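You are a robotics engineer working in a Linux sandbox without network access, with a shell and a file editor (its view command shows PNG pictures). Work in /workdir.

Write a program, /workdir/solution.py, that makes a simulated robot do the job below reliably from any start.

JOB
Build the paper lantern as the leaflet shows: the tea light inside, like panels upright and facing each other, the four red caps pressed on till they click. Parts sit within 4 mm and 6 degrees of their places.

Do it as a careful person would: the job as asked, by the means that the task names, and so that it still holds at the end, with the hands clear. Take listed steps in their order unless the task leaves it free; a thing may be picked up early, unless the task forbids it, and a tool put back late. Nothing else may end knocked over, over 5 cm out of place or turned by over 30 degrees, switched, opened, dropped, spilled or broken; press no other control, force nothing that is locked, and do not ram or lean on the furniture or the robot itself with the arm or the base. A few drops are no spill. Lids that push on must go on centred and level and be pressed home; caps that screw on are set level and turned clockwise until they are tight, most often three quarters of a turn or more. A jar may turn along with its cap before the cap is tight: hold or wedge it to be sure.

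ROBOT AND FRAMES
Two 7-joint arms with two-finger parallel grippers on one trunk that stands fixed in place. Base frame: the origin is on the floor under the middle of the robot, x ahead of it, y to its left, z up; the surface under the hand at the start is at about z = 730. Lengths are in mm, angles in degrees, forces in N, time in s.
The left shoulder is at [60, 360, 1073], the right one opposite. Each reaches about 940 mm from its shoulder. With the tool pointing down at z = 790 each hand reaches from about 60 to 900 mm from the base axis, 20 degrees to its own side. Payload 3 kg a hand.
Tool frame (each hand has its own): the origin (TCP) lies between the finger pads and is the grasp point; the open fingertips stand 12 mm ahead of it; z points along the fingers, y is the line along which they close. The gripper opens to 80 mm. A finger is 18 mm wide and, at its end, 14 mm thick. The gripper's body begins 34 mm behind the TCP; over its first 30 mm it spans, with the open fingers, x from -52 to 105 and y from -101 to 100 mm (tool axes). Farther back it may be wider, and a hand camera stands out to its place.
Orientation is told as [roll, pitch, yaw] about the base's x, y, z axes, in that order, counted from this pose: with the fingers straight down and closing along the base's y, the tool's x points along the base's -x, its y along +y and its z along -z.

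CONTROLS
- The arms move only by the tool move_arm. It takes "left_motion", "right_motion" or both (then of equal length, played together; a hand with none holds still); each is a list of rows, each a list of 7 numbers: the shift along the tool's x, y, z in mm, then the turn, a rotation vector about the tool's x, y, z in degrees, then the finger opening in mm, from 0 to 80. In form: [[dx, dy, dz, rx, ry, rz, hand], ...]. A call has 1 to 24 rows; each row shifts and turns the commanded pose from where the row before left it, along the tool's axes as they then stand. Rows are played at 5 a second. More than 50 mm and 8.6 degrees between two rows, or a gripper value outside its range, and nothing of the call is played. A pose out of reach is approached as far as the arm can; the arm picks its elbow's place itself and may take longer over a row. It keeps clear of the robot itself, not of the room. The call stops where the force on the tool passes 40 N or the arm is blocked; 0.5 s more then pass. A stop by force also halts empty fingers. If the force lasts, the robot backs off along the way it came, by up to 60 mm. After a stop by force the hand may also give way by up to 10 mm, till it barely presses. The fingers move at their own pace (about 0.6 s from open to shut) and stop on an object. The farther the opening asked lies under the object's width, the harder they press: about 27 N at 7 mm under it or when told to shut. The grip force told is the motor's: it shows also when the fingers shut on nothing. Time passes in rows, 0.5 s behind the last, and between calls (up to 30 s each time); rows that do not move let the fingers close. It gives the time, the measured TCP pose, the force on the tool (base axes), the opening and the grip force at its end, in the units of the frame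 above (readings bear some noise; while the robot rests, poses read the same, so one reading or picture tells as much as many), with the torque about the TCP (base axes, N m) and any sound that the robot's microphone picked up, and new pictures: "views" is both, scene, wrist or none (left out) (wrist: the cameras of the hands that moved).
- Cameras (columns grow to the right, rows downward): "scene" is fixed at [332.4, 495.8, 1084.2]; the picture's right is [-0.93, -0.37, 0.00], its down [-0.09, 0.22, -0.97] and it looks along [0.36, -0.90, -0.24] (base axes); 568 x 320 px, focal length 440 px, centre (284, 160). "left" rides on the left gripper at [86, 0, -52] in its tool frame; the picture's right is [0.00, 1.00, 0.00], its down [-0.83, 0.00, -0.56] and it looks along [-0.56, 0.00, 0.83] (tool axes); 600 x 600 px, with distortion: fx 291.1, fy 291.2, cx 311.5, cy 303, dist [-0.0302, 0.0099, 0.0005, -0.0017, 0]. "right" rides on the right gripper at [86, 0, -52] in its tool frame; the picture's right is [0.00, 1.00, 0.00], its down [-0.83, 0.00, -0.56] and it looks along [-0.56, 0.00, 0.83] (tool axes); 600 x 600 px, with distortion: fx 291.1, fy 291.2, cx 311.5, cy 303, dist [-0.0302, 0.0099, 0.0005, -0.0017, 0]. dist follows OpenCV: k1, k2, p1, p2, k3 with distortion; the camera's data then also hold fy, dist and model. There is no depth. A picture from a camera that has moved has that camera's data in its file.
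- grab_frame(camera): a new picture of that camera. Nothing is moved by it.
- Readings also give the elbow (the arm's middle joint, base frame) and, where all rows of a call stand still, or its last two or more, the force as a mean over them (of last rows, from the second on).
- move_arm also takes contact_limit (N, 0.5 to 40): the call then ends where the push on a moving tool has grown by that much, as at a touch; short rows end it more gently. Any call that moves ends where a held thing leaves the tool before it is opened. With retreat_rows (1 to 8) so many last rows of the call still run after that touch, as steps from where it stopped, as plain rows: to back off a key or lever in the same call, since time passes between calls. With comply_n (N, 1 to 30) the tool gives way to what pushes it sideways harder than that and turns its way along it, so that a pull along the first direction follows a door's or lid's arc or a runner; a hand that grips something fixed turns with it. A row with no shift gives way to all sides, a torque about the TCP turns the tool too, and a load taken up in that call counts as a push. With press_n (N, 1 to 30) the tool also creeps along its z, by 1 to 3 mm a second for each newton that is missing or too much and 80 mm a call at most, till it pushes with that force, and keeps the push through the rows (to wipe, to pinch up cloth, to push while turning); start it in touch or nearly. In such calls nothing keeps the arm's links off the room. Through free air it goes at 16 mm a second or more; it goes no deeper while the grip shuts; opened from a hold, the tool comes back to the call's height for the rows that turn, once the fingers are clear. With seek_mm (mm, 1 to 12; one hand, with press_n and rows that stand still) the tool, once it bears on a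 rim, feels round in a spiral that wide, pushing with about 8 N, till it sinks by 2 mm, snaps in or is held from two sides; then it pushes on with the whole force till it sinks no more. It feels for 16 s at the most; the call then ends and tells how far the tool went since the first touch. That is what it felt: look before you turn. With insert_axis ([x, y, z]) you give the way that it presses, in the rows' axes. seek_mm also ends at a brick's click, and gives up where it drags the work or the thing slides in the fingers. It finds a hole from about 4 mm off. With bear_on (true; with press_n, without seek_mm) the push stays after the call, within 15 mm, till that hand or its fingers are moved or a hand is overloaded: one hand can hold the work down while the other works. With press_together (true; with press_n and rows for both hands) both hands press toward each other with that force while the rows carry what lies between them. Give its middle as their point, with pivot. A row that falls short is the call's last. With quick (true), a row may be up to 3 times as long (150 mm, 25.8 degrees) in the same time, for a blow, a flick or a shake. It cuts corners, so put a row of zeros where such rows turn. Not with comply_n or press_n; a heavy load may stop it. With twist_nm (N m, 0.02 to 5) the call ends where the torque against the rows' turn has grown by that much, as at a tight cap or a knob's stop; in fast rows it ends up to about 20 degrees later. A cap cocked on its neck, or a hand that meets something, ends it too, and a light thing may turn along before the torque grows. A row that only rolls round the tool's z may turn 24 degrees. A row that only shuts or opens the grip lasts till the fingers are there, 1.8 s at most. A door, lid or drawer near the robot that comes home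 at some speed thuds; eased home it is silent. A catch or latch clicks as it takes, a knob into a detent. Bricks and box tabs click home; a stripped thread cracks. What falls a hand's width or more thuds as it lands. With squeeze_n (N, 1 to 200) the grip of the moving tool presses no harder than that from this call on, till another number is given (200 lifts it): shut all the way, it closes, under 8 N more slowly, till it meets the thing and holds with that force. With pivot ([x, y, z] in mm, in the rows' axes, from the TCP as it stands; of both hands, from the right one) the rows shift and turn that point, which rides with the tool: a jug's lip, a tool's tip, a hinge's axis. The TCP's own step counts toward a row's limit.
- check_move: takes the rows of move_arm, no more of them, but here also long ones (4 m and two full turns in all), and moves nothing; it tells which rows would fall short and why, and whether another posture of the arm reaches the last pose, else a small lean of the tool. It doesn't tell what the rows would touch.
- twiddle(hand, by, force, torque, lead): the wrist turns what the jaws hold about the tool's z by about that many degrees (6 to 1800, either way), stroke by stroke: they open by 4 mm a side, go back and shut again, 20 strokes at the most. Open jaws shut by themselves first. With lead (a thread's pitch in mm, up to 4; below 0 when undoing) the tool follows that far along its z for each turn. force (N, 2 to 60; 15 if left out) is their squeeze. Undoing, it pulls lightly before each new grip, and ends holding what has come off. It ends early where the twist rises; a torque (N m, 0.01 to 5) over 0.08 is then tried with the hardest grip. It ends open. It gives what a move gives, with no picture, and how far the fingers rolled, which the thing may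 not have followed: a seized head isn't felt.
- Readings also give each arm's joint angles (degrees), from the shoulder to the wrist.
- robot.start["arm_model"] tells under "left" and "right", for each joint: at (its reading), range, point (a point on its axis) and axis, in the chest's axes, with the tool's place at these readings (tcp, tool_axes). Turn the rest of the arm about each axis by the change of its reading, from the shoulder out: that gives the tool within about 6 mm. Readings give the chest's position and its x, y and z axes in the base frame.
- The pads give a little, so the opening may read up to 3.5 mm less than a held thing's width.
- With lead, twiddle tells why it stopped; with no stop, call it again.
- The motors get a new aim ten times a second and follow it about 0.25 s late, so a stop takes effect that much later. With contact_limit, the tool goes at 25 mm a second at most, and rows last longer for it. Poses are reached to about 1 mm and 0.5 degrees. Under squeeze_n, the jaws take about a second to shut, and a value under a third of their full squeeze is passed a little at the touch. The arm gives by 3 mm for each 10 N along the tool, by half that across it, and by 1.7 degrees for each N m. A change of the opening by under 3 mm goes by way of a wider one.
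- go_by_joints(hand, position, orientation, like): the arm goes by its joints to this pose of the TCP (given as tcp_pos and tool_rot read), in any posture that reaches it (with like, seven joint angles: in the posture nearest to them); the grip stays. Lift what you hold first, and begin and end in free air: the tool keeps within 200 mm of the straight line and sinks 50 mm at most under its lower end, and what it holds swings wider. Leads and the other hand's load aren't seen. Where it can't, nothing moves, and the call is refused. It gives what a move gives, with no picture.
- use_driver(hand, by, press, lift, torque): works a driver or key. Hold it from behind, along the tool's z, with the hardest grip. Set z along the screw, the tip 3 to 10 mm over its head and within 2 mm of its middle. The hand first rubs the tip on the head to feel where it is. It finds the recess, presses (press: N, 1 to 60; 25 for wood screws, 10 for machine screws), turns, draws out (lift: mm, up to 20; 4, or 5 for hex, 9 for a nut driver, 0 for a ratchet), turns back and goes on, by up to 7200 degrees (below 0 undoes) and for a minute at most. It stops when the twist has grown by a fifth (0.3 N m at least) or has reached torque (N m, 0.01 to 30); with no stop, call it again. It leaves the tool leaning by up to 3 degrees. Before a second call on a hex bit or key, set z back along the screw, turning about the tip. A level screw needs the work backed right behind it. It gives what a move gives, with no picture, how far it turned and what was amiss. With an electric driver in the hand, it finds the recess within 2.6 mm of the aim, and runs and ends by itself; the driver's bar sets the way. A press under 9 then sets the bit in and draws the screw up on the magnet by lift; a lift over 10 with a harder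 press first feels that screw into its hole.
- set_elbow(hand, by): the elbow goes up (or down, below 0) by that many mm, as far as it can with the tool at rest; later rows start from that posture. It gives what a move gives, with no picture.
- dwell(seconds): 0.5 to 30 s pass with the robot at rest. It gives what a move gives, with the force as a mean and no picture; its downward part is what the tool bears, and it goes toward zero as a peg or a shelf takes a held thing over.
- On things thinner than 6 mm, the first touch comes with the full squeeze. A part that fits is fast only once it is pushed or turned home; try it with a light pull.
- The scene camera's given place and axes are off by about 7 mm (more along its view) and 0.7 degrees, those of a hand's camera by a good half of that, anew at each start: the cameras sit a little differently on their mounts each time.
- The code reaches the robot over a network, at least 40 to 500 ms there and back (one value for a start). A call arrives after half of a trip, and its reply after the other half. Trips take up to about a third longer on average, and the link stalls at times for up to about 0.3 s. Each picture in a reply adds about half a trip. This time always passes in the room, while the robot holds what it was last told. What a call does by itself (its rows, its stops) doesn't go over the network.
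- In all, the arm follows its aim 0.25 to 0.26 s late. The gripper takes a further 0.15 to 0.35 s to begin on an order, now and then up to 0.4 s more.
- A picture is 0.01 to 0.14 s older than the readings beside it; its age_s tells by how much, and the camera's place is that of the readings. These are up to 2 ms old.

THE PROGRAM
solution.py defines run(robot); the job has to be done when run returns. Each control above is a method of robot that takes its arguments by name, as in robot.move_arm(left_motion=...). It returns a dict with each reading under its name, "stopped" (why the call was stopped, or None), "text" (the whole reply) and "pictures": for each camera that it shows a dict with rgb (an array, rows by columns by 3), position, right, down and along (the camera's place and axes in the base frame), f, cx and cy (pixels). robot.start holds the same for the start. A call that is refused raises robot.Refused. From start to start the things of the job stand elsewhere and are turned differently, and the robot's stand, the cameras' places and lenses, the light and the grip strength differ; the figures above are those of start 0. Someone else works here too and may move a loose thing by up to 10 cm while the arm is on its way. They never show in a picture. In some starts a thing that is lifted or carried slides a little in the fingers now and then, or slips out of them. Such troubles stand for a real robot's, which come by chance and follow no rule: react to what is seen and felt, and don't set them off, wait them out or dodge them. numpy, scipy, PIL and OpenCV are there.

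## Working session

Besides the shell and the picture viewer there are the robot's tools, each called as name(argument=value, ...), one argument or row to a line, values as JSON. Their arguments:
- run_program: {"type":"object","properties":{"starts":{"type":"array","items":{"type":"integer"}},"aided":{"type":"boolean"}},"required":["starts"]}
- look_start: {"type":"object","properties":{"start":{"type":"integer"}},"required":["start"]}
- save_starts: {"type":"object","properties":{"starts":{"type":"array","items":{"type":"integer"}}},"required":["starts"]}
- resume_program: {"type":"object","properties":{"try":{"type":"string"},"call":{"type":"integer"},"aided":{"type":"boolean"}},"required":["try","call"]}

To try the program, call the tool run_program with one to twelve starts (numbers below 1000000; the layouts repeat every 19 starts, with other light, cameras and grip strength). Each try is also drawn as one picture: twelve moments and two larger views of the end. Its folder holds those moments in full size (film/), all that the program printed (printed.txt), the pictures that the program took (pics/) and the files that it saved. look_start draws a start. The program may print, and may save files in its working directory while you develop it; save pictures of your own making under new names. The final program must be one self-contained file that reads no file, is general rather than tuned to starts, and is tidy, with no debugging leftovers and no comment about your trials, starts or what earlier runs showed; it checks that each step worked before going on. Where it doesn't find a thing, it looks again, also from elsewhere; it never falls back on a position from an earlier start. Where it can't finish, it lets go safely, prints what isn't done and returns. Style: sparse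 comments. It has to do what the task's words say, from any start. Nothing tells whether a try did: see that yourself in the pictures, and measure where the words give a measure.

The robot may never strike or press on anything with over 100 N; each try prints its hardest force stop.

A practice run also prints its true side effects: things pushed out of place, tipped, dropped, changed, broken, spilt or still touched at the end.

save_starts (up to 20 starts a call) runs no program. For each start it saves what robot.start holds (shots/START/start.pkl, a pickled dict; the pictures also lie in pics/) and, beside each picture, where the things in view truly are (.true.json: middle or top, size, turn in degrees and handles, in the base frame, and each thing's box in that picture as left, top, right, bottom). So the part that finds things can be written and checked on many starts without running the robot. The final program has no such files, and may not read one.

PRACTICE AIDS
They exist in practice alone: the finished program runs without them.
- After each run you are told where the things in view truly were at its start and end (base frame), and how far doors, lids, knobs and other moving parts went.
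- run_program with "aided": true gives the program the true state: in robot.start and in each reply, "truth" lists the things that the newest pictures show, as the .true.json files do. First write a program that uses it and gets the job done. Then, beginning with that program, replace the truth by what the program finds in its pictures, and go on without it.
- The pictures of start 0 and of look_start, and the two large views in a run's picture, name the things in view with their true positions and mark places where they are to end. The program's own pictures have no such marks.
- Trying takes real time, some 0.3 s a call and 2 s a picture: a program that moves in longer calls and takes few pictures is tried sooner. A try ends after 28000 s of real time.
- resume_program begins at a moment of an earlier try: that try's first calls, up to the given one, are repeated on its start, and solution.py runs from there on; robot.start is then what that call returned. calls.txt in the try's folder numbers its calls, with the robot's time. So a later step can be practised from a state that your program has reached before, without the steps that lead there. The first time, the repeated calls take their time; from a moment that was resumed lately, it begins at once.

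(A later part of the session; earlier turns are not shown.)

```bash
cd /workdir && cat src/h_fallen.py && cat src/b_models.py
```

```text
# ---------------------------------------------------------------- parts that have fallen

PRY_GAP = 50.0
Shove = collections.namedtuple("Shove", "arm opening start touch motions grounded")
Hold = collections.namedtuple("Hold", "arm opening tool")


def arc(middle, course, turn, length):
    """Level rigid motions that carry the point along an arc, in steps of 10 mm."""
    count, start = round(length / 10), at(*middle) @ rz(course)
    half = rz(turn / count / 2)
    return [start @ np.linalg.matrix_power(half @ at(10) @ half, i + 1) @ inv(start) for i in range(count)]


def fingerholds(part):
    """Openings and tool poses that set the fingertips on the wood of a part that lies flat."""
    axes, half = part.pose[:3, :3], np.abs(corners(part.shape.solids[:1]) - part.shape.middle).max(0)
    up = np.abs(axes[2]).argmax()
    if part.turns == ROUND or half[up] > 10 or abs(axes[2, up]) < 0.85:
        return
    normal = axes[:, up] * np.sign(axes[2, up])
    for tilt, (across, along), side in itertools.product(
            (0, 15, -15, 30, -30, 45, -45), itertools.permutations(np.delete(range(3), up)), (1, -1)):
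        face = at(*part.middle + half[up] * normal)
        face[:3, :3] = np.c_[side * axes[:, across], np.cross(normal, side * axes[:, across]), normal]
        x, y = half[across] - 7, half[along] - 7
        spots = [(min(80, 2 * y - 10), k * x, 0) for k in (0, 1, -1, 0.5, -0.5)[:3 + 2 * (x > 20)] if y > 20]
        for opening, *spot in spots + [(0, i * x, j * y) for i, j in CORNERS]:
            yield opening, face @ at(*spot) @ down(0, tilt) @ at(9 * np.sign(tilt), 0, -12)


def pried(corner, length, angle, squeeze=0.0):
    """The middle of the free edge of a panel that is swung up by that angle, its foot in the corner."""
    return carry(corner @ ry(angle), (squeeze - length, 0, 2)) - 2 * math.sin(math.radians(angle)) * 2 * corner[:3, 0]


def prying(corner, tip, angle, side):
    """The tool pose that has the inner edge of one fingertip at `tip`, rolled to suit the panel's angle."""
    roll = max(4.6 - 0.6 * angle, -35)
    return at(*tip) @ down(heading(side * corner[:3, 0]) - 90) @ rx(-side * roll) @ at(0, side * PRY_GAP / 2, -12)


class Rescuer(Handler):
    """Gets fallen parts back on their feet. A flat panel is slid off the board and pried up against its edge."""

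    def set_right(self, part, seats):
        """Makes one move toward standing the part up, and tells whether there was one to make."""
        rests, solids = self.rests(part) + seats, self.solids(part)
        plan = self.plan(part, rests, ANY_COST)
        if plan is None and part.kind != "frame":
            halfway = [seat for seat in self.rests(part, (90, -90)) if max(part.miss(seat.pose)) > 20
                       and any(plan_move(self.right, part.posed(seat.pose), rest, solids, ANY_COST) for rest in rests)]
            plan = self.plan(part, halfway, ANY_COST)
        if plan:
            self.carry_out(plan)
        return bool(plan) or part.kind == "panel" and self.pry(part) or self.slide(part)

    def slide(self, part):
        """Draws a level post or frame along and pushes all else. Tries that got it nowhere change the method."""
        stuck = sum(norm(part.middle - place) < 15 for place in part.trail)
        part.trail.append(part.middle)
        if stuck > 1 and self.clear_away(part, part.solids(), 30, self.parts):
            return True
        ways = [self.shove, self.drag]
        if (part.level and part.kind != "panel") != (stuck % 3 == 2):
            ways.reverse()
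        return any(way(part) for way in ways)

    def loosen(self, part):
        """The last resorts: move a neighbour away, or push the part any way that it may go."""
        return (self.clear_away(part, part.solids(), 60, self.parts) or self.shove(part, -45)
                or any(self.shove(part, least, 14) for least in (0, -80)))

    def corner_for(self, panel):
        """The nearest place where the board's edge meets the table with room to pry. Its x points at the board."""
        options = []
        for edge, first, last in BOARD_EDGES:
            edge = self.board @ edge
            x, y, z = carry(inv(edge), panel.middle)
            for lane in (np.clip(y, first, last), *range(first, last, 20)):
                options.append((math.hypot(x + 60, y - lane) + 500 * (x > 0 and z < BOARD_THICK), edge @ at(0, lane)))
        places = [corner for _, corner in sorted(options, key=lambda option: option[0])]
        return next((corner for corner in places if all(
            any(self.pry_paths(panel, corner @ at(0, off), 2 * PANEL_HALF, 5)) for off in (-12, 12))), places[0])

    def pry_paths(self, panel, corner, length, margin=2):
        """The arms and finger sides with room to pry the panel up in that corner, each with its path."""
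        solids = self.solids(panel)[2:]
        swept = [box((-150, 0), (-60, 60), (0, 4), corner), box((0, 20), (-60, 60), (12, 110), corner)]
        for arm, side in itertools.product((self.right, self.left), (-1, 1)):
            path = [prying(corner, pried(corner, length, angle), angle, side) for angle in (0, 30, 60, 94)]
            if (clearance(swept, solids) > 3 and all(map(arm.reaches, path))
                    and all(arm.room(T, solids, PRY_GAP) > margin for T in path)):
                yield arm, side, path

    def pry(self, panel):
        """Stands up a panel that lies against the board's edge, and racks it."""
        corner = self.corner_for(panel)
        x, y, z = carry(inv(corner) @ panel.pose, panel.shape.corners).T
        if np.abs(np.sort(x)[4:]).max() > 4.5 or z.max() > 8:
            return False
        length = min((PANEL_HEIGHT, 2 * PANEL_HALF), key=lambda size: abs(size - np.ptp(x)))
        corner, ahead = corner @ at(0, y.mean()), corner[:3, 0]
        for arm, side, path in self.pry_paths(panel, corner, length):
            self.ready(arm)
            start = at(*(np.sort(x)[:4].mean() + length - 3) * ahead - 0.7 * UP) @ path[0]
            if arm.can([raised(start, 30), start, *path]) and self.travel(arm, raised(start, 25), PRY_GAP):
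                note("PRY", arm.side, side, y.mean(), length)  #D
                panel.lost = True
                if arm.touch_down(start) is None or not self.swing_up(arm, corner, length, side):
                    arm.go(at(*-8 * ahead + 2 * UP) @ arm.pose, raised(arm.pose, 40), pace=8.0)
                    raise Trouble(f"the {panel.name} could not be pried up")
                lying = at(*panel.middle - corner[:3, 3]) @ corner
                panel.pose = corner @ at(-3, 0, length / 2) @ ry(90) @ inv(lying) @ panel.pose
                self.grasp(arm, panel, inv(panel.pose) @ corner @ at(-3, 0, length - 9) @ down(-90 * side))
                panel.lost = False
                self.set_aside(arm)
                return True
        return False

    def swing_up(self, arm, corner, length, side):
        """The arm's own give keeps the panel wedged, so the rows count from where the tool was told to be."""
        told = arm.pose

        def tip():
            return carry(inv(corner) @ arm.pose, (0, -side * PRY_GAP / 2, 12))

        def follow(path, pace, **options):
            nonlocal told
            rows, told = arm.rows(path, pace, pause=0, start=told), path[-1]
            stopped = arm.play(rows, **options)
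            note("pry", tip(), arm.read("wrist_force"))  #D
            return not stopped and norm(arm.read("wrist_force")) > 4

        def at_angle(angle, squeeze=6.0):
            return prying(corner, pried(corner, length, angle, squeeze), angle, side)

        corner = raised(corner, tip()[2] - 2)
        if not follow([raised(at_angle(0, 5), 0.2)], 1.2, contact_limit=25):
            return False
        corner = corner @ at(tip()[0] + length)
        for angles in np.split(np.arange(0, 95, 2), (7, 16, 26, 36, 43)):
            if not follow([at_angle(angle) for angle in angles], 20.0):
                return False
        follow([at_angle(94, -2.5), at_angle(88, -2.5), corner @ at(-3, 0, length - 9) @ down(-90 * side)], 3.0)
        return True

    def aim(self, part):
        """Where the part is to be slid: a panel to where it can be pried up, all else to open ground.
        Also gives the turn that squares a panel, and whether only its last push to the edge is left."""
        if part.kind == "frame":
            return self.board @ at(-160, -130), 0, False
        if part.kind != "panel":
            return at(*self.rests(part, (90,))[0].pose[:3, 3]), 0, False
        target = self.corner_for(part) @ at(-PANEL_HEIGHT / 2 - 12)
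        askew = wrap(heading(target[:3, 0]) - heading(part.pose[:3, 2]), 90) * (abs(part.pose[2, 1]) > 0.85)
        x, y, _ = carry(inv(target), part.middle)
        return target, askew, part.top < target[2, 3] + 8 and abs(askew) < 8 and abs(y) < 10 and x < 30

    def tried(self, place, angle):
        return any(norm(place - before) < 6 and abs(wrap(angle - course)) < 20 for before, course in self.shoved)

    def in_the_way(self, solids, margin):
        loose = [part for part in self.parts[1:] if part.seat is None and part.pose is not None]
        return [part for part in loose if clearance(part.solids(), solids, margin) < margin]

    def clear_away(self, part, solids, margin, others):
        """Moves one of the other parts that is near these solids well away from them, and tells whether it did."""
        for other in self.in_the_way(solids, margin):
            if other is not part and other in others:
                wanted = clearance(other.solids(), solids, margin) + 25
                rests = [rest for rest in self.rests(other, avoiding=solids)
                         if clearance(other.posed(rest.pose).solids(), solids, 100) > wanted]
                plan = self.plan(other, rests)
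                if plan:
                    self.carry_out(plan)
                    return True
        return False

    def way_out(self, part, target, askew, holds):
        """Searches for level motions round all obstacles to the target, or to where the part can be gripped.
        Gives each hold with the motions that it can follow."""
        caps = [cap for cap in self.caps if cap.seat is None]
        solids, body = self.solids(part, *caps), part.solids()
        groups = ((solids[:1], 1), (solids[2:], 7), ([solid for cap in caps for solid in cap.solids()[::2]], 5))
        needed = [min(clearance(body, things, enough), 2) - 0.7 for things, enough in groups[:2]] + [-99]
        pinches = [s.tool for _, grip in GRIPS[part.kind] for s in stances(self.right, part, part.pose, grip, 25)
                   if tool_lean(s.tool) < 14 and self.right.room(s.tool, solids[:2], part.width + 13, enough=1) > 0.8]
        upright = [Hold(self.right, opening, T) for opening, T in itertools.islice(fingerholds(part), 0, 36, 2)]

        def left_to_go(x, y, turn):
            return norm((target[:3, 3] - part.middle)[:2] - (x, y)) + 1.7 * abs(askew - turn) * (part.kind == "panel")

        def fits(hold, M):
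            T = M @ hold.tool
            return hold.arm.reaches(T, 0) and hold.arm.room(raised(T, 2), solids, hold.opening, enough=2) > 1.5

        def grippable(M):
            return any(all(self.right.room(raised(M @ T, h), solids[2:], part.width + 13, enough=7) > 6
                           for h in (0, 50, 100)) for T in pinches[::1 + len(pinches) // 12])

        queue, seen, order = [(0, 0, 0, (0, 0, 0), [], holds[0])], set(), itertools.count(1)
        while queue and len(seen) < 4000:
            _, _, cost, node, way, before = heapq.heappop(queue)
            if node in seen:
                continue
            seen.add(node)
            M = at(*part.middle + (*node[:2], 0)) @ rz(node[2]) @ at(*-part.middle)
            gaps = [clearance(moved(M, body), things, enough) for things, enough in groups]
            choice = [before, *holds] + upright * (len(way) > 2)
            hold = np.greater(gaps, needed).all() and next((h for h in choice if fits(h, M)), None)
            if not hold:
                continue
            way, cost = way + [M], cost + 2 * (7 - gaps[1]) + 12 * (gaps[2] < 5) + 30 * (hold is not before)
            if left_to_go(*node) < 12 or len(way) > 1 and gaps[1] > 2 and grippable(M):
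                note("way", len(seen), len(way), len(holds), len(pinches))  #D
                legs = [(hold, list(itertools.takewhile(lambda M: fits(hold, M), way))) for hold in holds]
                return sorted((leg for leg in legs if len(leg[1]) > 1), key=lambda leg: -len(leg[1]))
            for x, y, turn in itertools.product((0, -10, 10), (0, -10, 10), (0, -6, 6)):
                if x or y:
                    new, dearer = (node[0] + x, node[1] + y, node[2] + turn), cost + math.hypot(x, y) + 0.5 * abs(turn)
                    heapq.heappush(queue, (dearer + 2.5 * left_to_go(*new), next(order), dearer, new, way, hold))
        return []

    def drag(self, part):
        """Presses on a flat part and draws it a stretch along, and tells whether there was a way to."""
        solids, (target, askew, there) = self.solids(part), self.aim(part)
        holds = [Hold(arm, opening, T) for opening, T in fingerholds(part) for arm in (self.right, self.left)
                 if arm.reaches(T, 0) and not self.tried(T[:3, 3], heading(T[:3, 0]))
                 and all(arm.room(raised(T, h), solids, opening, enough=2) > 1.5 for h in (2, 20, 45, 70, 100))]
        if there or not holds:
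            return False
        for (arm, opening, T), motions in self.way_out(part, target, askew, holds[::1 + len(holds) // 30])[:4]:
            motions = motions[:21 if part.level else 9]
            path = [M @ T for M in motions[1:]]
            swept = [solid for M in motions for solid in moved(M, part.solids() + moved(T, finger_boxes(opening)))]
            if self.clear_away(part, swept, 1, self.caps):
                return True
            self.ready(arm)
            if arm.can([raised(T, 25), T, *path[::-3][::-1]]) and self.travel(arm, raised(T, 25), opening):
                note("DRAG", part.name, arm.side, opening, arm.split(T), arm.split(path[-1]))  #D
                self.shoved.append((T[:3, 3], heading(T[:3, 0])))
                for other in self.in_the_way(swept, 1):
                    other.lost = True
                arm.go(raised(T, 3), pace=4.0, contact_limit=3)
                arm.press(5, 12)
                start = arm.pose
                rows = arm.rows(path, 4.0, 2.5, 0, T)
                for i in range(0, len(rows), 7):
                    slid_off = abs(arm.pose[2, 3] - T[2, 3]) > 7
                    if slid_off or arm.press(5, arm.still(2) + rows[i:i + 7], contact_limit=14):
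                        break
                note("dragged", six(inv(path[-1]) @ arm.pose), arm.read("wrist_force"))  #D
                part.pose = arm.pose @ inv(start) @ part.pose
                arm.go(arm.over(arm.pose, 40), pace=10.0)
                return True
        return False

    def slides(self, part, least, give):
        """Courses and motions that bring the part nearer to its aim, or lose no more than -`least`.
        They meet nothing loose, and the part need ride no higher than `give` over what is fixed."""
        target, askew, there = self.aim(part)
        ahead, near = heading(target[:3, 0]), carry(inv(target), part.middle)[0] < 125
        flat = part.kind == "panel" and abs(part.pose[2, 1]) > 0.85

        def left_to_go(middle, turn):
            return norm((target[:3, 3] - middle)[:2]) + 2.5 * abs(askew - turn) * near

        if there:
            gap = PANEL_HEIGHT / 2 + 12 - carry(inv(target) @ part.pose, part.shape.corners)[:, 0].max()
            yield ahead, arc(part.middle, ahead, 0, gap + 14)
        courses = [(ahead + angle, 0) for angle in range(0, 360, 15)]
        courses += [(ahead - askew + angle, askew) for angle in range(0, 360, 90) if flat]
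        options = []
        for (course, turn), length in itertools.product(courses, (20, 40, 60, 80, 110, 140)):
            motions = arc(part.middle, course, turn, length)
            gain = left_to_go(part.middle, 0) - left_to_go(carry(motions[-1], part.middle), turn)
            slant = abs(wrap(course - ahead + askew, 90)) * flat
            if length > 1.1 * abs(turn):
                options.append((gain - 0.1 * length - 0.4 * slant, course, motions))
        solids = self.solids(part)
        groups = [(things, min(clearance(part.solids(), things), 0) - 1 - slack)
                  for things, slack in ((solids[:len(FIXTURES)], give), (solids[len(FIXTURES):], 0))]
        for worth, course, motions in sorted(options, key=lambda option: -option[0]):
            if worth > least and all(clearance(moved(M, part.solids()), things, 1) > sunk
                                     for M in motions for things, sunk in groups):
                yield course, motions

    def pusher(self, part, course, motions):
        """Ways to set the fingers behind the part and follow its motions with room to spare."""
        solids, body = self.solids(part), part.solids()
        back = rz(course + 180)[:3, 0]
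        behind = part.middle + back * (((corners(body) - part.middle) @ back).max() + 12)
        floor = self.floor(np.array([behind, part.middle])).max()
        wide = dict(panel=52, frame=52, post=36, light=14, cap=4)[part.kind]
        hands = [(yaw, wide, 0) for yaw in (0, 180)] + [(yaw, 0, 0) for yaw in (0, 180, 90, -90)]
        hands += [(yaw, 0, aside) for yaw in (90, -90) for aside in (-22, 22) if part.kind == "panel"]
        heights = [h for h in (0, 7, 14, 22, 28, 40, 55, 70, 90, 110, 130) if floor + h < part.top - 2.5]
        for height, tilt, (yaw, opening, aside) in itertools.product(heights, (0, -15, 15, -30, 30), hands):
            T = down(course + yaw, tilt)
            tips = corners(moved(T, finger_boxes(opening)[::3]))
            T = at(*(part.middle + aside * np.cross(UP, back))[:2], floor + height - tips[:, 2].min()) @ T
            offsets = np.arange(part.shape.size + 30, 0, -1.5)
            fingers = moved(raised(T, 2), finger_boxes(opening))
            meets = next((d for d in offsets if clearance(moved(at(*back * d), fingers), body, 1) < 0), None)
            if meets is None:
                continue
            start, touch = (at(*back * d) @ T for d in (meets + 7, meets + 0.7))
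            path = [raised(start, h) for h in (100, 70, 45, 20, 8, 2)]
            grounded = height == 0 and floor == self.floor(start[None, :3, 3])[0]
            for arm in (self.right, self.left):
                if (all(map(arm.reaches, (path[0], start, motions[-1] @ touch)))
                        and all(arm.room(P, solids + body, opening, enough=2) > 1.5 for P in path)
                        and all(arm.room(raised(M @ touch, 2), solids, opening, enough=2) > 1.5 for M in motions)):
                    yield Shove(arm, opening, start, touch, motions, grounded)

    def shove(self, part, least=0, give=0):
        """Pushes the part a stretch with the fingers' sides, and tells whether there was a way to."""
        fresh = (slide for slide in self.slides(part, least, give) if not self.tried(part.middle, slide[0]))
        for course, motions in itertools.islice(fresh, 60):
            for way in itertools.islice(self.pusher(part, course, motions), 3):
                arm, path = way.arm, [M @ way.touch for M in motions]
                self.ready(arm)
                above = raised(way.start, 25)
                if arm.can([above, way.start, *path[::-3][::-1]]) and self.travel(arm, above, way.opening):
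                    note("SHOVE", part.name, arm.side, course, len(motions), way.opening, arm.split(way.start), way.grounded)  #D
                    self.shoved.append((part.middle, course))
                    self.push(part, way, path)
                    return True
        return False

    def push(self, part, way, path):
        arm = way.arm
        if way.grounded:
            lift = arm.touch_down(way.start)
        else:
            lift = None if arm.go(raised(way.start, 1), pace=4.0, contact_limit=3) else 0
        if lift is not None:
            path = [raised(T, lift + 1.6) for T in (way.start, way.touch, *path)]
            arm.play(arm.rows(path, 5.0, pause=0), contact_limit=4)
            change = arm.pose @ inv(path[1])
            note("pushed", lift, six(inv(path[-1]) @ arm.pose))  #D
            for other in self.in_the_way([solid for M in way.motions for solid in moved(M, part.solids())], 1):
                other.lost = True
            part.pose = change @ part.pose
            arm.go(change @ raised(way.start, lift + 3), pace=5.0)
        part.lost = True
        arm.go(arm.over(arm.pose, 40), pace=10.0, contact_limit=6)


# ---------------------------------------------------------------- the parts

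class Shape:
    """Points on a part's edges, each with its direction and the two faces that meet there."""

    def __init__(self, solids, middle, colour, coloured=None):
        self.solids, self.middle, self.colour = solids, np.array(middle, float), colour
        self.corners = corners(solids)
        self.size = np.linalg.norm(self.corners - self.middle, axis=1).max()
        self.skin, self.areas = patches(coloured or solids, 3 + self.size / 9)
        self.screens = []
        self.rows = []

    def edge(self, a, b, n1, n2, pace=4.0, drawn=False):
        """A drawn edge shows whenever a face of it does, any other only as an outline."""
        a, b = np.array(a, float), np.array(b, float)
        count = max(1, int(round(norm(b - a) / pace)))
        for s in (np.arange(count) + 0.5) / count:
            self.rows.append([*(a + s * (b - a)), *unit(b - a), *unit(n1), *unit(n2), drawn])

    def square(self, a, b, n1, n2, pace=4.0, drawn=False, turns=(0, 90, 180, 270), centre=(0, 0, 0)):
        for angle in turns:
            R = rz(angle)[:3, :3]
            self.edge(R @ a + centre, R @ b + centre, R @ n1, R @ n2, pace, drawn)

    def lathe(self, profile, pace, drawn=(), facets=32, foot=True):
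        """A round body from (radius, height) pairs, bottom to top. Without a foot it grows out of something."""
        def point(i, angle):
            return (profile[i][0] * math.cos(angle), profile[i][0] * math.sin(angle), profile[i][1])

        def normal(i, angle):
            if i < 0 or i >= len(profile) - 1:
                return UP if i >= 0 else -UP
            dr, dz = np.subtract(profile[i + 1], profile[i])
            return (dz * math.cos(angle), dz * math.sin(angle), -dr)

        half = math.pi / facets
        for a, i in itertools.product(np.arange(facets) * 2 * half, range(len(profile))):
            if i or foot:
                self.edge(point(i, a - half), point(i, a + half), normal(i - 1, a), normal(i, a), pace, i in drawn)
            if i < len(profile) - 1:
                self.edge(point(i, a), point(i + 1, a), normal(i, a - half), normal(i, a + half), pace)

    def done(self):
        rows = np.array(self.rows)
        self.points, self.along, self.n1, self.n2 = (rows[:, i:i + 3] for i in (0, 3, 6, 9))
        self.drawn = rows[:, 12] > 0
        return self


def make_base():
    w = BASE_HALF
    s = Shape([box((-w, w), (-w, w), (-BASE_HEIGHT, 0)), box((-24, 24), (-24, 24), (0, 7))], (0, 0, -3), "brown")
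    s.square((w, 3 - w, 0), (w, w - 3, 0), (1, 0, 0), UP, 7.0)
    for sx, sy in CORNERS:
        s.square((6.15, -4.5, 0), (6.15, 4.5, 0), UP, UP, 2.0, True, centre=(sx * PITCH, sy * PITCH, 0))
    return s.done()


def make_post():
    top = POST_BODY
    wood = [box((-10, 10), (-10, 10), (0, top)), box((-5.6, 5.6), (-5.6, 5.6), (-TENON, 0))]
    s = Shape(wood + [box((-3, 3), (-3, 3), (top, top + PIN))], (0, 0, 55), "brown", wood)
    s.screens = wood[:1]
    X = (1, 0, 0)
    s.square((10, 10, 2), (10, 10, top - 2), X, (0, 1, 0), 7.0)
    s.square((5.6, 5.6, 4 - TENON), (5.6, 5.6, -2), X, (0, 1, 0), 3.0)
    for side in (-1, 1):
        s.square((10, 2.6 * side, 3), (10, 2.6 * side, top - 8), X, X, 12.0, True)
        s.square((10, 5.4 * side, top), (10, 9.4 * side, top), X, UP, 1.0, True)
        s.square((10, 3.4 * side, 0), (10, 9.2 * side, 0), X, -UP, 0.8)
    s.lathe([(3, top + 3), (3, top + PIN - 4), (1, top + PIN)], 1.2, facets=16, foot=False)
    return s.done()


def make_panel():
    w, h, pane, rail = PANEL_HALF, PANEL_HEIGHT, PANEL_HALF - 8, 7.2
    s = Shape([box((-w, w), (-2, 2), (0, h))], (0, 0, h / 2), "paper",
              [box((-pane, pane), (-0.3, 0.3), (rail, h - rail))])
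    s.screens = [box((-w, w), (-0.3, 0.3), (0, h))]
    X, Y = np.eye(3)[:2]
    for side in (-1, 1):
        both = dict(turns=(0, 180))
        end, sill = (h, h - rail) if side > 0 else (0, rail)
        s.screens += [box((side * pane, side * w), (-2, 2), (0, h)), box((-w, w), (-2, 2), (end, sill))]
        s.square((w, 2 * side, 2), (w, 2 * side, h - 2), X, side * Y, 5.0, **both)
        s.square((2 - w, 2, end), (w - 2, 2, end), Y, side * UP, 5.0, **both)
        s.square((w, -1.2, end), (w, 1.2, end), X, side * UP, 0.4, **both)
        for y, drawn in ((2, False), (0.3, True)):
            s.square((pane, y * side, 10), (pane, y * side, h - 10), -X, side * Y, 9.0, drawn, **both)
            s.square((3 - pane, y, sill), (pane - 3, y, sill), Y, -side * UP, 9.0, drawn, **both)
    return s.done()


def make_frame():
    w, i, h = FRAME_HALF, FRAME_INNER, FRAME_THICK
    bars = [box((i, w), (-w, w), (0, h), rz(a)) for a in (0, 90, 180, 270)]
    s = Shape(bars, (0, 0, h / 2), "brown")
    s.screens = bars
    for z, face in ((0, -UP), (h, UP)):
        s.square((w, 3 - w, z), (w, w - 3, z), (1, 0, 0), face, 7.0)
        s.square((i, 3 - i, z), (i, i - 3, z), (-1, 0, 0), face, 7.0)
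    for sx, sy in CORNERS:
        s.square((3.8, -0.5, h), (3.8, 0.5, h), UP, UP, 1.0, True, range(0, 360, 30), (sx * PITCH, sy * PITCH, 0))
    return s.done()


def round_solid(radius, height):
    return [box((-0.924 * radius, 0.924 * radius), (-0.383 * radius, 0.383 * radius), (0, height), rz(a))
            for a in (0, 45, 90, 135)]


def make_light():
    s = Shape(round_solid(19, 19.5) + [box((-4, 4), (-4, 4), (19, 36))], (0, 0, 10), "white", round_solid(19, 19.5))
    s.screens = round_solid(18.4, 19) + [box((-2, 2), (-2, 2), (19, 30))]
    s.lathe([(19.1, 0), (19.1, 18), (17.8, 19.5)], 2.0)
    s.lathe([(4.3, 22), (4.35, 25), (3.3, 29), (1.8, 33), (0.5, 35.6)], 2.5, facets=12, foot=False)
    return s.done()


def make_cap():
    s = Shape(round_solid(9, 18), (0, 0, 9), "red")
    s.lathe([(8.8, 0), (8.8, 11.5), (8.2, 14.5), (6.9, 16.6), (2.7, 18.4)], 1.5)
    return s.done()


SHAPES = dict(base=make_base(), post=make_post(), panel=make_panel(), frame=make_frame(),
              light=make_light(), cap=make_cap())

# The board with its racks and leaflet, in the base's frame: origin on top of the base, leaflet toward +x.
TABLE_TOP = -BASE_HEIGHT - BOARD_THICK
BOARD = box((-200, 335), (-355, 355), (TABLE_TOP, -BASE_HEIGHT))
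BOARD_EDGES = ((at(-200, 0, TABLE_TOP), -280, 281), (at(0, 355, TABLE_TOP) @ rz(-90), -140, 121))
TABLE = box((-900, 900), (-1200, 1200), (-200, TABLE_TOP))
POST_SLOTS = [at(-108 + 52 * k, 145, -6) for k in range(4)]
PANEL_SLOTS = [at(-125 + 58 * k, 265, -BASE_HEIGHT) @ rz(90) for k in range(4)]
FRAME_SLOT = at(-30, -260, -14)
RACKS = dict(post=(POST_SLOTS, TENON), panel=(PANEL_SLOTS, 15), frame=([FRAME_SLOT], 0))
LEAFLET = box((0, 60), (-212, 212), (-8, 310), at(138, 0, -21) @ ry(30))
BACKDROP = box((280, 300), (-1200, 1200), (-200, 900))
STANDS = [box((-130, 70), (128, 162), (-BASE_HEIGHT, -6)),
          *(box((-54.5, 54.5), (-8, 8), (0, 15), slot) for slot in PANEL_SLOTS),
          *(box((-73, 73), (24 * s, 32 * s), (-12, 0), FRAME_SLOT) for s in (-1, 1))]
FIXTURES = [BOARD, TABLE, LEAFLET, *STANDS]
```

```bash
cd /workdir && cat src/z_dev.py tmp/ed.py tmp/dev.py tmp/sum.py exp/drop1.py build.py; grep -n "def \|^class " src/c_vision.py src/d_arm.py src/e_plan.py
```

```text
# ---- practice hooks
import pickle as _pickle, traceback as _tb, time as _time, base64 as _b64, zlib as _zlib
np.set_printoptions(precision=2, suppress=True, linewidth=220)
_D = dict(n=0, t=0, shows=[], log=None, replies=[], resume=None)


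def six(T):
    return np.r_[T[:3, 3], turn_of(T)]


def _fmt(a):
    if isinstance(a, (float, np.floating)):
        return f"{a:.2f}"
    if isinstance(a, (list, tuple)):
        return "[" + " ".join(map(_fmt, a)) + "]"
    if isinstance(a, dict):
        return "{" + " ".join(f"{k}:{_fmt(v)}" for k, v in a.items()) + "}"
    if isinstance(a, np.ndarray) and a.ndim == 1:
        return "(" + " ".join(f"{v:.1f}" for v in a) + ")"
    return str(a)


def note(*a):
    if _D["log"] is None:
        _D["log"] = open("log.txt", "w")
    print(_D["n"], f"{_D['t']:.0f}s", *map(_fmt, a), file=_D["log"], flush=True)


def show(part, T, views):
    for view in views[-2:]:
        sh = part.shape
        uv = view.project(carry(T, sh.points[outline(sh, T, view)]))
        A = uv if len(uv) else np.array([[0, 0], [599, 599]])
        c, half, n = (A.min(0) + A.max(0)) / 2, (A.max(0) - A.min(0)).max() / 2 + 25, 400
        sc = n / (2 * half)
        M = np.array([[-sc, 0, n / 2 + sc * c[0]], [0, -sc, n / 2 + sc * c[1]]])
        im = cv2.warpAffine(view.rgb[:, :, ::-1].astype(np.uint8), M, (n, n), flags=cv2.INTER_CUBIC)
        im = (255 * (im / 255.) ** .8).astype(np.uint8)
        for q in uv @ M[:, :2].T + M[:, 2]:
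            cv2.circle(im, (int(q[0] * 16), int(q[1] * 16)), 12, (0, 255, 0), -1, cv2.LINE_AA, 4)
        _D["shows"].append(1)
        cv2.imwrite(f"fit_{_D['n']:04d}_{len(_D['shows']):03d}.jpg", im)


def checkpoint(job, name):
    def plain(o):
        d = {k: v for k, v in vars(o).items() if k not in ("robot", "state", "shape", "load")}
        if d.get("seat"):
            d["seat"] = vars(d["seat"])
        return d
    index = {id(p): i for i, p in enumerate(job.parts)}
    def ref(v):
        if isinstance(v, Part):
            return ("part", index[id(v)])
        if isinstance(v, list):
            return [ref(x) for x in v]
        return v
    data = dict(parts=[plain(p) for p in job.parts], right=plain(job.right), left=plain(job.left), n=_D["n"],
                state={k: v for k, v in job.state.items() if k != "pictures"},
                job={k: ref(v) for k, v in vars(job).items() if k not in ("state", "right", "left", "parts")})
    _pickle.dump(data, open(f"check_{_D['n']:04d}.pkl", "wb"))


def restore(data, robot):
    job = Builder.__new__(Builder)
    job.state = dict(data["state"])
    job.parts = []
    for d in data["parts"]:
        p = Part(d["kind"], d["name"])
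        vars(p).update(d)
        if d.get("seat"):
            p.seat = Seat.__new__(Seat)
            vars(p.seat).update(d["seat"])
        job.parts.append(p)
    def deref(v):
        if isinstance(v, tuple) and v and isinstance(v[0], str) and v[0] == "part":
            return job.parts[v[1]]
        return [deref(x) for x in v] if isinstance(v, list) else v
    vars(job).update({k: deref(v) for k, v in data["job"].items()})
    vars(job).setdefault("shoved", []); vars(job).setdefault("built_on", job.base.pose)
    for side in ("right", "left"):
        arm = Arm.__new__(Arm)
        vars(arm).update(data[side], robot=robot, state=job.state, load=None)
        vars(arm).setdefault("setbacks", [])
        setattr(job, side, arm)
    return job


class _Tap:
    def __init__(self, robot):
        self.r, self.start, self.Refused = robot, robot.start, robot.Refused
        self.f = open("replies.pkl", "wb")
        self.save("start", {}, robot.start)

    def save(self, name, kw, reply):
        slim = {k: v for k, v in reply.items() if k != "pictures"}
        slim["pictures"] = {c: {k: v for k, v in p.items() if k != "rgb"} for c, p in (reply.get("pictures") or {}).items()}
        _pickle.dump((name, kw, slim), self.f)
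        self.f.flush()

    def __getattr__(self, name):
        def call(**kw):
            _D["n"] += 1
            try:
                reply = getattr(self.r, name)(**kw)
            except self.Refused as e:
                note("  refused", name, e)
                self.save(name, kw, dict(refused=str(e)))
                raise
            self.save(name, kw, reply)
            _D["t"] = reply.get("t", _D["t"])
            text = reply.get("text", "")
            if name == "check_move":
                if "fall short:" in text:
                    note("  check:", text[:200])
            elif name != "grab_frame":
                extra = [l for l in text.split("\n") if not l.startswith(("t:", "left_", "right_", "chest", "stops so far", "left joints allow", "right joints allow"))]
                if extra:
                    note("  reply:", " | ".join(extra)[:260])
            return reply
        return call


_run = run


def run(robot):
    t0 = _time.process_time()
    try:
        if _D["resume"]:
            def key(d, s=robot.start):
                if "right_tcp_pos" in s:
                    return sum(norm(d[a]["pose"][:3, 3] - s[a + "_tcp_pos"]) for a in ("left", "right"))
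                return sum(norm((d[a]["pose"] @ d[a]["mount"])[:3, 3] - p["position"]) for a, p in s["pictures"].items() if a != "scene")
            data = min((_pickle.loads(_zlib.decompress(_b64.b64decode(r))) for r in _D["resume"]), key=key)
            note("resume", data["n"], key(data))
            _D["n"] = data["n"]
            job = restore(data, _Tap(robot))
            try:
                globals().get("experiment", Builder.build)(job)
            except Trouble as trouble:
                print("Not finished:", trouble)
            job.stand_down()
            print("undone", job.undone())
        else:
            _run(_Tap(robot))
    except Exception:
        note(_tb.format_exc())
        print(_tb.format_exc()[-600:])
    note("end; cpu", _time.process_time() - t0)
def sub(f,a,b):
    s=open('/workdir/src/'+f).read(); assert s.count(a)==1,(f,a[:60],s.count(a)); open('/workdir/src/'+f,'w').write(s.replace(a,b))
def between(f,a,b,new):
    s=open('/workdir/src/'+f).read(); assert s.count(a)==1,(f,a,s.count(a)); i=s.index(a); j=s.index(b,i+len(a)) if b else len(s)
    open('/workdir/src/'+f,'w').write(s[:i]+new+s[j:])
import sys,glob,pickle,json,time
src=''.join(open(f).read() for f in sorted(glob.glob('/workdir/src/[a-y]_*.py')))
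exec(compile(src,'sol','exec'),globals())
np.set_printoptions(precision=2,suppress=True,linewidth=160)
MOUNT={}
def toolpose(st,h):
    T=at(*st[h+'_tcp_pos']); T[:3,:3]=Rotation.from_euler('xyz',st[h+'_tool_rot'],degrees=True).as_matrix()@np.diag([-1.,1,-1]); return T
def oldview(f,off=np.eye(4),blocks=()):
    d=pickle.load(open(f,'rb')); h,p=list(d['pictures'].items())[0]
    if 'state' in d:
        tool=toolpose(d['state'],h); gap=d['state'][h+'_finger_gap']
    else:
        tool=camera_pose(p)@inv(at(86.9,0,-52.1)@ry(-34.2)@rz(90)); gap=80
    v=View(p,off,np.zeros(2),moved(tool,finger_boxes(gap)+PALM)+list(blocks)); v.tool=tool; v.truth=d.get('truth'); return v
def draw(view,items,half=None,sc=2,label='',size=None):
    im=view.rgb[:,:,::-1].astype(np.uint8); UV=[]
    for sh,T in items:
        UV.append(view.project(carry(T,sh.points[outline(sh,T,view)])))
    A=np.vstack(UV) if sum(map(len,UV)) else np.array([[0,0],[599,599]])
    c=(A.min(0)+A.max(0))/2
    if half is None: half=(A.max(0)-A.min(0)).max()/2+15
    if size: sc=size/(2*half)
    n=size or int(2*half*sc)
    M=np.array([[-sc,0,n/2+sc*c[0]],[0,-sc,n/2+sc*c[1]]])
    im=cv2.warpAffine(im,M,(n,n),flags=cv2.INTER_CUBIC); im=(255*(im/255.)**.75).astype(np.uint8)
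    for uv in UV:
        for q in uv@M[:,:2].T+M[:,2]: cv2.circle(im,(int(q[0]*16),int(q[1]*16)),14,(0,255,0),-1,cv2.LINE_AA,4)
    cv2.putText(im,label,(3,14),0,.45,(0,255,255),1)
    return im
def sheet(ims,cols,out='/workdir/tmp/a.png'):
    H=max(i.shape[0] for i in ims);W=max(i.shape[1] for i in ims)
    ims=[np.pad(i,((0,H-i.shape[0]),(0,W-i.shape[1]),(0,0))) for i in ims]
    while len(ims)%cols: ims.append(ims[0]*0)
    cv2.imwrite(out,np.vstack([np.hstack(ims[i:i+cols]) for i in range(0,len(ims),cols)]))
def six(T): return np.r_[T[:3,3],turn_of(T)]
sys.path.insert(0,'/workdir/tmp')
from rep import load as load_replies
import os
def note(*a): pass
def show(*a): pass
def checkpoint(*a): pass
def run_state(d,call=None):
    fs=sorted(glob.glob(d+'/check_*.pkl'))
    if call is not None: fs=[f for f in fs if int(f[-8:-4])<=call] or fs[:1]
    return pickle.load(open(fs[-1],'rb'))
_z=open('/workdir/src/z_dev.py').read()
exec(_z[_z.index('def restore'):_z.index('class _Tap')])
def run_job(d,call=None): return restore(run_state(d,call),None)
def run_view(d,call,job,R=None,off=0):
    R=R or load_replies(d); n,kw,r=R[call-off]; side=kw['camera']; p=dict(r['pictures'][side])
    fs=sorted((f for f in glob.glob(f'{d}/pics/*.png') if '/000_' not in f),key=lambda f:int(f.split('/')[-1].split('_')[0]))
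    total=sum(x[0]=='grab_frame' for x in R)
    p['rgb']=cv2.imread(fs[len(fs)-total+sum(x[0]=='grab_frame' for x in R[:call-off])])[:,:,::-1]
    arm=getattr(job,side); tool=camera_pose(p)@inv(arm.mount)
    gap=next(x[2][side+'_finger_gap'] for x in R[call-off::-1] if side+'_finger_gap' in x[2])
    v=View(p,arm.offset,arm.tint,moved(tool,PALM+finger_boxes(float(np.clip(gap,0,80))))); v.tool=tool; return v
def fk(R,side,joints):
    m=R[0][2]['arm_model'][side]; c=np.array(R[0][2]['chest position']); T=np.eye(4); P=[];A=[]
    for a0,a,p,ax in zip(m['at'],joints,m['point'],m['axis']):
        p=np.array(p)+c; P.append(carry(T,p)); A.append(T[:3,:3]@ax)
        s=1 if side=='right' else 1
        T=T@at(*p)@spin(unit(ax)*(a-a0)*s)@at(*-p)
    return np.array(P),np.array(A),carry(T,np.array(m['tcp'])+c)
import sys,glob,re,numpy as np
for d in sorted(glob.glob('/workdir/runs/%s_*'%sys.argv[1]),key=lambda d:int(d.split('start')[1])):
    L=open(d+'/log.txt').read().splitlines(); out=[]; sounds=[]
    for l in L:
        w=l.split()
        if 'heard:' in l: sounds+=re.search(r'heard: ([a-z, ]*)',l).group(1).replace(',',' ').split()
        v=re.search(r'\(([-0-9. ]*)\)',l); v=np.array(v.group(1).split(),float) if v else None
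        if 'TROUBLE' in l or 'sought' in l or 'Traceback' in l or 'Error' in l or 'stopped in' in l or 'out of reach' in l: out.append(l[:150])
        elif ' hold ' in l and (np.abs(v[[0,2]]).max()>2.5 or np.abs(v[3:]).max()>2.5 or float(w[-2])<.68): out.append(l)
        elif ' LEFT ' in l and (np.abs(v).max()>2.2): out.append(l)
    print('==',d.split('/')[-1],'picks',sum('gripped' in l for l in L),'aligns',sum('aligned' in l for l in L),' '.join(sounds),L[-1])
    for l in out[:int(sys.argv[2]) if len(sys.argv)>2 else 12]: print('    ',l)

_put, _travel, _rows = Handler.put, Workshop.travel, Arm.rows
_D.update(drop=None, dropped=[], rng=None)
def put(self, arm, seat, pose, opening):
    part = arm.load
    if _D["rng"] is None:
        _D["rng"] = np.random.default_rng(int(abs(self.board[:3, 3]).sum() * 1000))
        kinds = dict(light=[self.light], post=self.posts, panel=self.panels, frame=[self.frame], cap=self.caps)
        chosen = _D["rng"].choice(list(kinds), 1, False, [0.04, 0.38, 0.42, 0.06, 0.1])
        _D["victims"] = [kinds[k][_D["rng"].integers(len(kinds[k]))] for k in chosen]
    if part in _D["victims"] and seat.final:
        _D["victims"].remove(part); _D["drop"] = 0.1 + 0.88 * _D["rng"].random()
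    return _put(self, arm, seat, pose, opening)
_play = Arm.play
def play(self, rows, **options):
    if self.load and _D["drop"] is not None:
        k = max(1, int(_D["drop"] * len(rows))); _D["drop"] = None
        _play(self, rows[:k - 1]) if k > 1 else 0
        note("DROP", self.load.name, k, len(rows)); print("DROP", self.load.name, k, len(rows))
        wide = self.load.width + 8.0
        rows = [[0.0] * 6 + [wide]] * 2 + [r[:6] + [wide] for r in rows[k - 1:k + 1]] + rows[k + 1:] + self.still(4)
        rows = rows[:4] + self.still(4) + rows[4:]
    return _play(self, rows, **options)
Handler.put, Arm.play = put, play
import glob,sys,zlib,base64
mode=sys.argv[1] if len(sys.argv)>1 else 'dev'
dev=mode!='final'
s=''.join(open(f).read() for f in sorted(glob.glob('/workdir/src/[a-%s]_*.py'%('z' if dev else 'y'))))
if not dev: s=''.join(l for l in s.splitlines(True) if not l.rstrip().endswith('#D'))
if mode=='resume': s+='\n_D["resume"]=%r\n'%[base64.b64encode(zlib.compress(open(f,'rb').read())) for f in sys.argv[2].split(',')]
for f in sys.argv[3:] if mode=='resume' else sys.argv[2:]: s+=open(f).read()
compile(s,'s','exec'); open('/workdir/solution.py','w').write(s); print(s.count('\n'),'lines')
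src/c_vision.py:17:def camera_pose(picture):
src/c_vision.py:24:def sample(image, uv):
src/c_vision.py:32:class View:
src/c_vision.py:35:    def __init__(self, picture, offset, tint, blocks):
src/c_vision.py:46:    def within(self, frame, blocks=()):
src/c_vision.py:53:    def project(self, points):
src/c_vision.py:64:    def rays(self, uv):
src/c_vision.py:69:    def sees(self, points, grow=0.7, short=2.5):
src/c_vision.py:75:    def chroma(self):
src/c_vision.py:79:    def mask(self, colour):
src/c_vision.py:84:    def tensor(self, blur):
src/c_vision.py:96:def outline(shape, T, view):
src/c_vision.py:106:def normals(view, points, along):
src/c_vision.py:112:def match(shape, T, view, reach):
src/c_vision.py:133:def misfit(shape, T, view, matches):
src/c_vision.py:138:def agreement(shape, T, views):
src/c_vision.py:148:def refine(shape, T, views, pivot, spread, reaches=(3.5, 2.5, 1.5, 1.5)):
src/c_vision.py:157:        def errors(x):
src/c_vision.py:170:def scores(shape, T, views, poses, blur):
src/c_vision.py:188:def locate(shape, T, views, pivot, grid, spread, tries=5):
src/c_vision.py:211:def calibrate(views, base, base_known):
src/c_vision.py:219:    def placed(x):
src/c_vision.py:227:        def errors(x):
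src/c_vision.py:240:def paper_in(view, pose):
src/c_vision.py:248:def likeness(a, b):
src/c_vision.py:255:class Silhouette:
src/c_vision.py:258:    def __init__(self, shape, views, alike):
src/c_vision.py:272:    def gains(self, points):
src/c_vision.py:281:    def score(self, poses, of_shown=False):
src/c_vision.py:290:    def peaks(self, points, count):
src/c_vision.py:299:    def climb(self, poses, freedom=(1, 1, 1, 1, 1, 1), rounds=45):
src/d_arm.py:10:def raised(T, height):
src/d_arm.py:14:def backed(T, height):
src/d_arm.py:20:def tool_lean(T):
src/d_arm.py:24:class Arm:
src/d_arm.py:25:    def __init__(self, robot, state, side):
src/d_arm.py:37:    def read(self, name):
src/d_arm.py:40:    def read_pose(self):
src/d_arm.py:45:    def gap(self):
src/d_arm.py:49:    def twisted(self):
src/d_arm.py:54:    def solids(self):
src/d_arm.py:57:    def look(self):
src/d_arm.py:62:    def correct(self, view):
src/d_arm.py:66:    def facing(self, point, yaw, tilt, distance, aside=0.0, below=0.0):
src/d_arm.py:71:    def split(self, T):
src/d_arm.py:78:    def middle_yaw(self, T):
src/d_arm.py:81:    def spare_reach(self, T):
src/d_arm.py:86:    def reaches(self, T, reserve=EASY):
src/d_arm.py:89:    def wrist(self, T):
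src/d_arm.py:98:    def room(self, T, solids, opening, load=(), enough=30.0):
src/d_arm.py:102:    def track(self, T):
src/d_arm.py:106:    def over(self, T, height, lift=raised):
src/d_arm.py:112:    def between(self, a, b, pace, turn=8.0):
src/d_arm.py:118:    def rows(self, path, pace, turn=8.0, pause=1, start=None):
src/d_arm.py:128:    def still(self, count):
src/d_arm.py:131:    def can(self, path):
src/d_arm.py:138:    def play(self, rows, **options):
src/d_arm.py:149:    def send(self, rows, **options):
src/d_arm.py:152:    def command(self, control, **arguments):
src/d_arm.py:161:    def feel_load(self, stopped):
src/d_arm.py:170:    def go(self, *path, pace=40.0, **options):
src/d_arm.py:178:    def rise(self, height, pace=10.0):
src/d_arm.py:181:    def set_fingers(self, opening):
src/d_arm.py:185:    def align(self, goal, tip=(0, 0, 0), within=0.3):
src/d_arm.py:198:    def press(self, force, rows, **options):
src/d_arm.py:203:    def touch_down(self, goal):
src/d_arm.py:213:    def route(self, goal, solids, opening, margin):
src/d_arm.py:220:        def least(a, b, needed):
src/d_arm.py:228:        def ways():
src/e_plan.py:10:def grips_of(kind):
src/e_plan.py:22:def makeshift_grips(kind):
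src/e_plan.py:45:class Part:
src/e_plan.py:46:    def __init__(self, kind, name, pose=None):
src/e_plan.py:53:    def solids(self):
src/e_plan.py:57:    def middle(self):
src/e_plan.py:61:    def top(self):
src/e_plan.py:65:    def fallen(self):
src/e_plan.py:69:    def level(self):
src/e_plan.py:72:    def posed(self, pose):
src/e_plan.py:75:    def miss(self, pose):
src/e_plan.py:83:class Seat:
src/e_plan.py:86:    def __init__(self, pose, entry, final=True):
src/e_plan.py:94:def stances(arm, part, pose, grip, rise, cants=(0,)):
src/e_plan.py:109:def roomiest(arm, options, width, solids, limit):
src/e_plan.py:127:def plan_move(arm, part, seat, solids, limit=120.0, barred=()):
```

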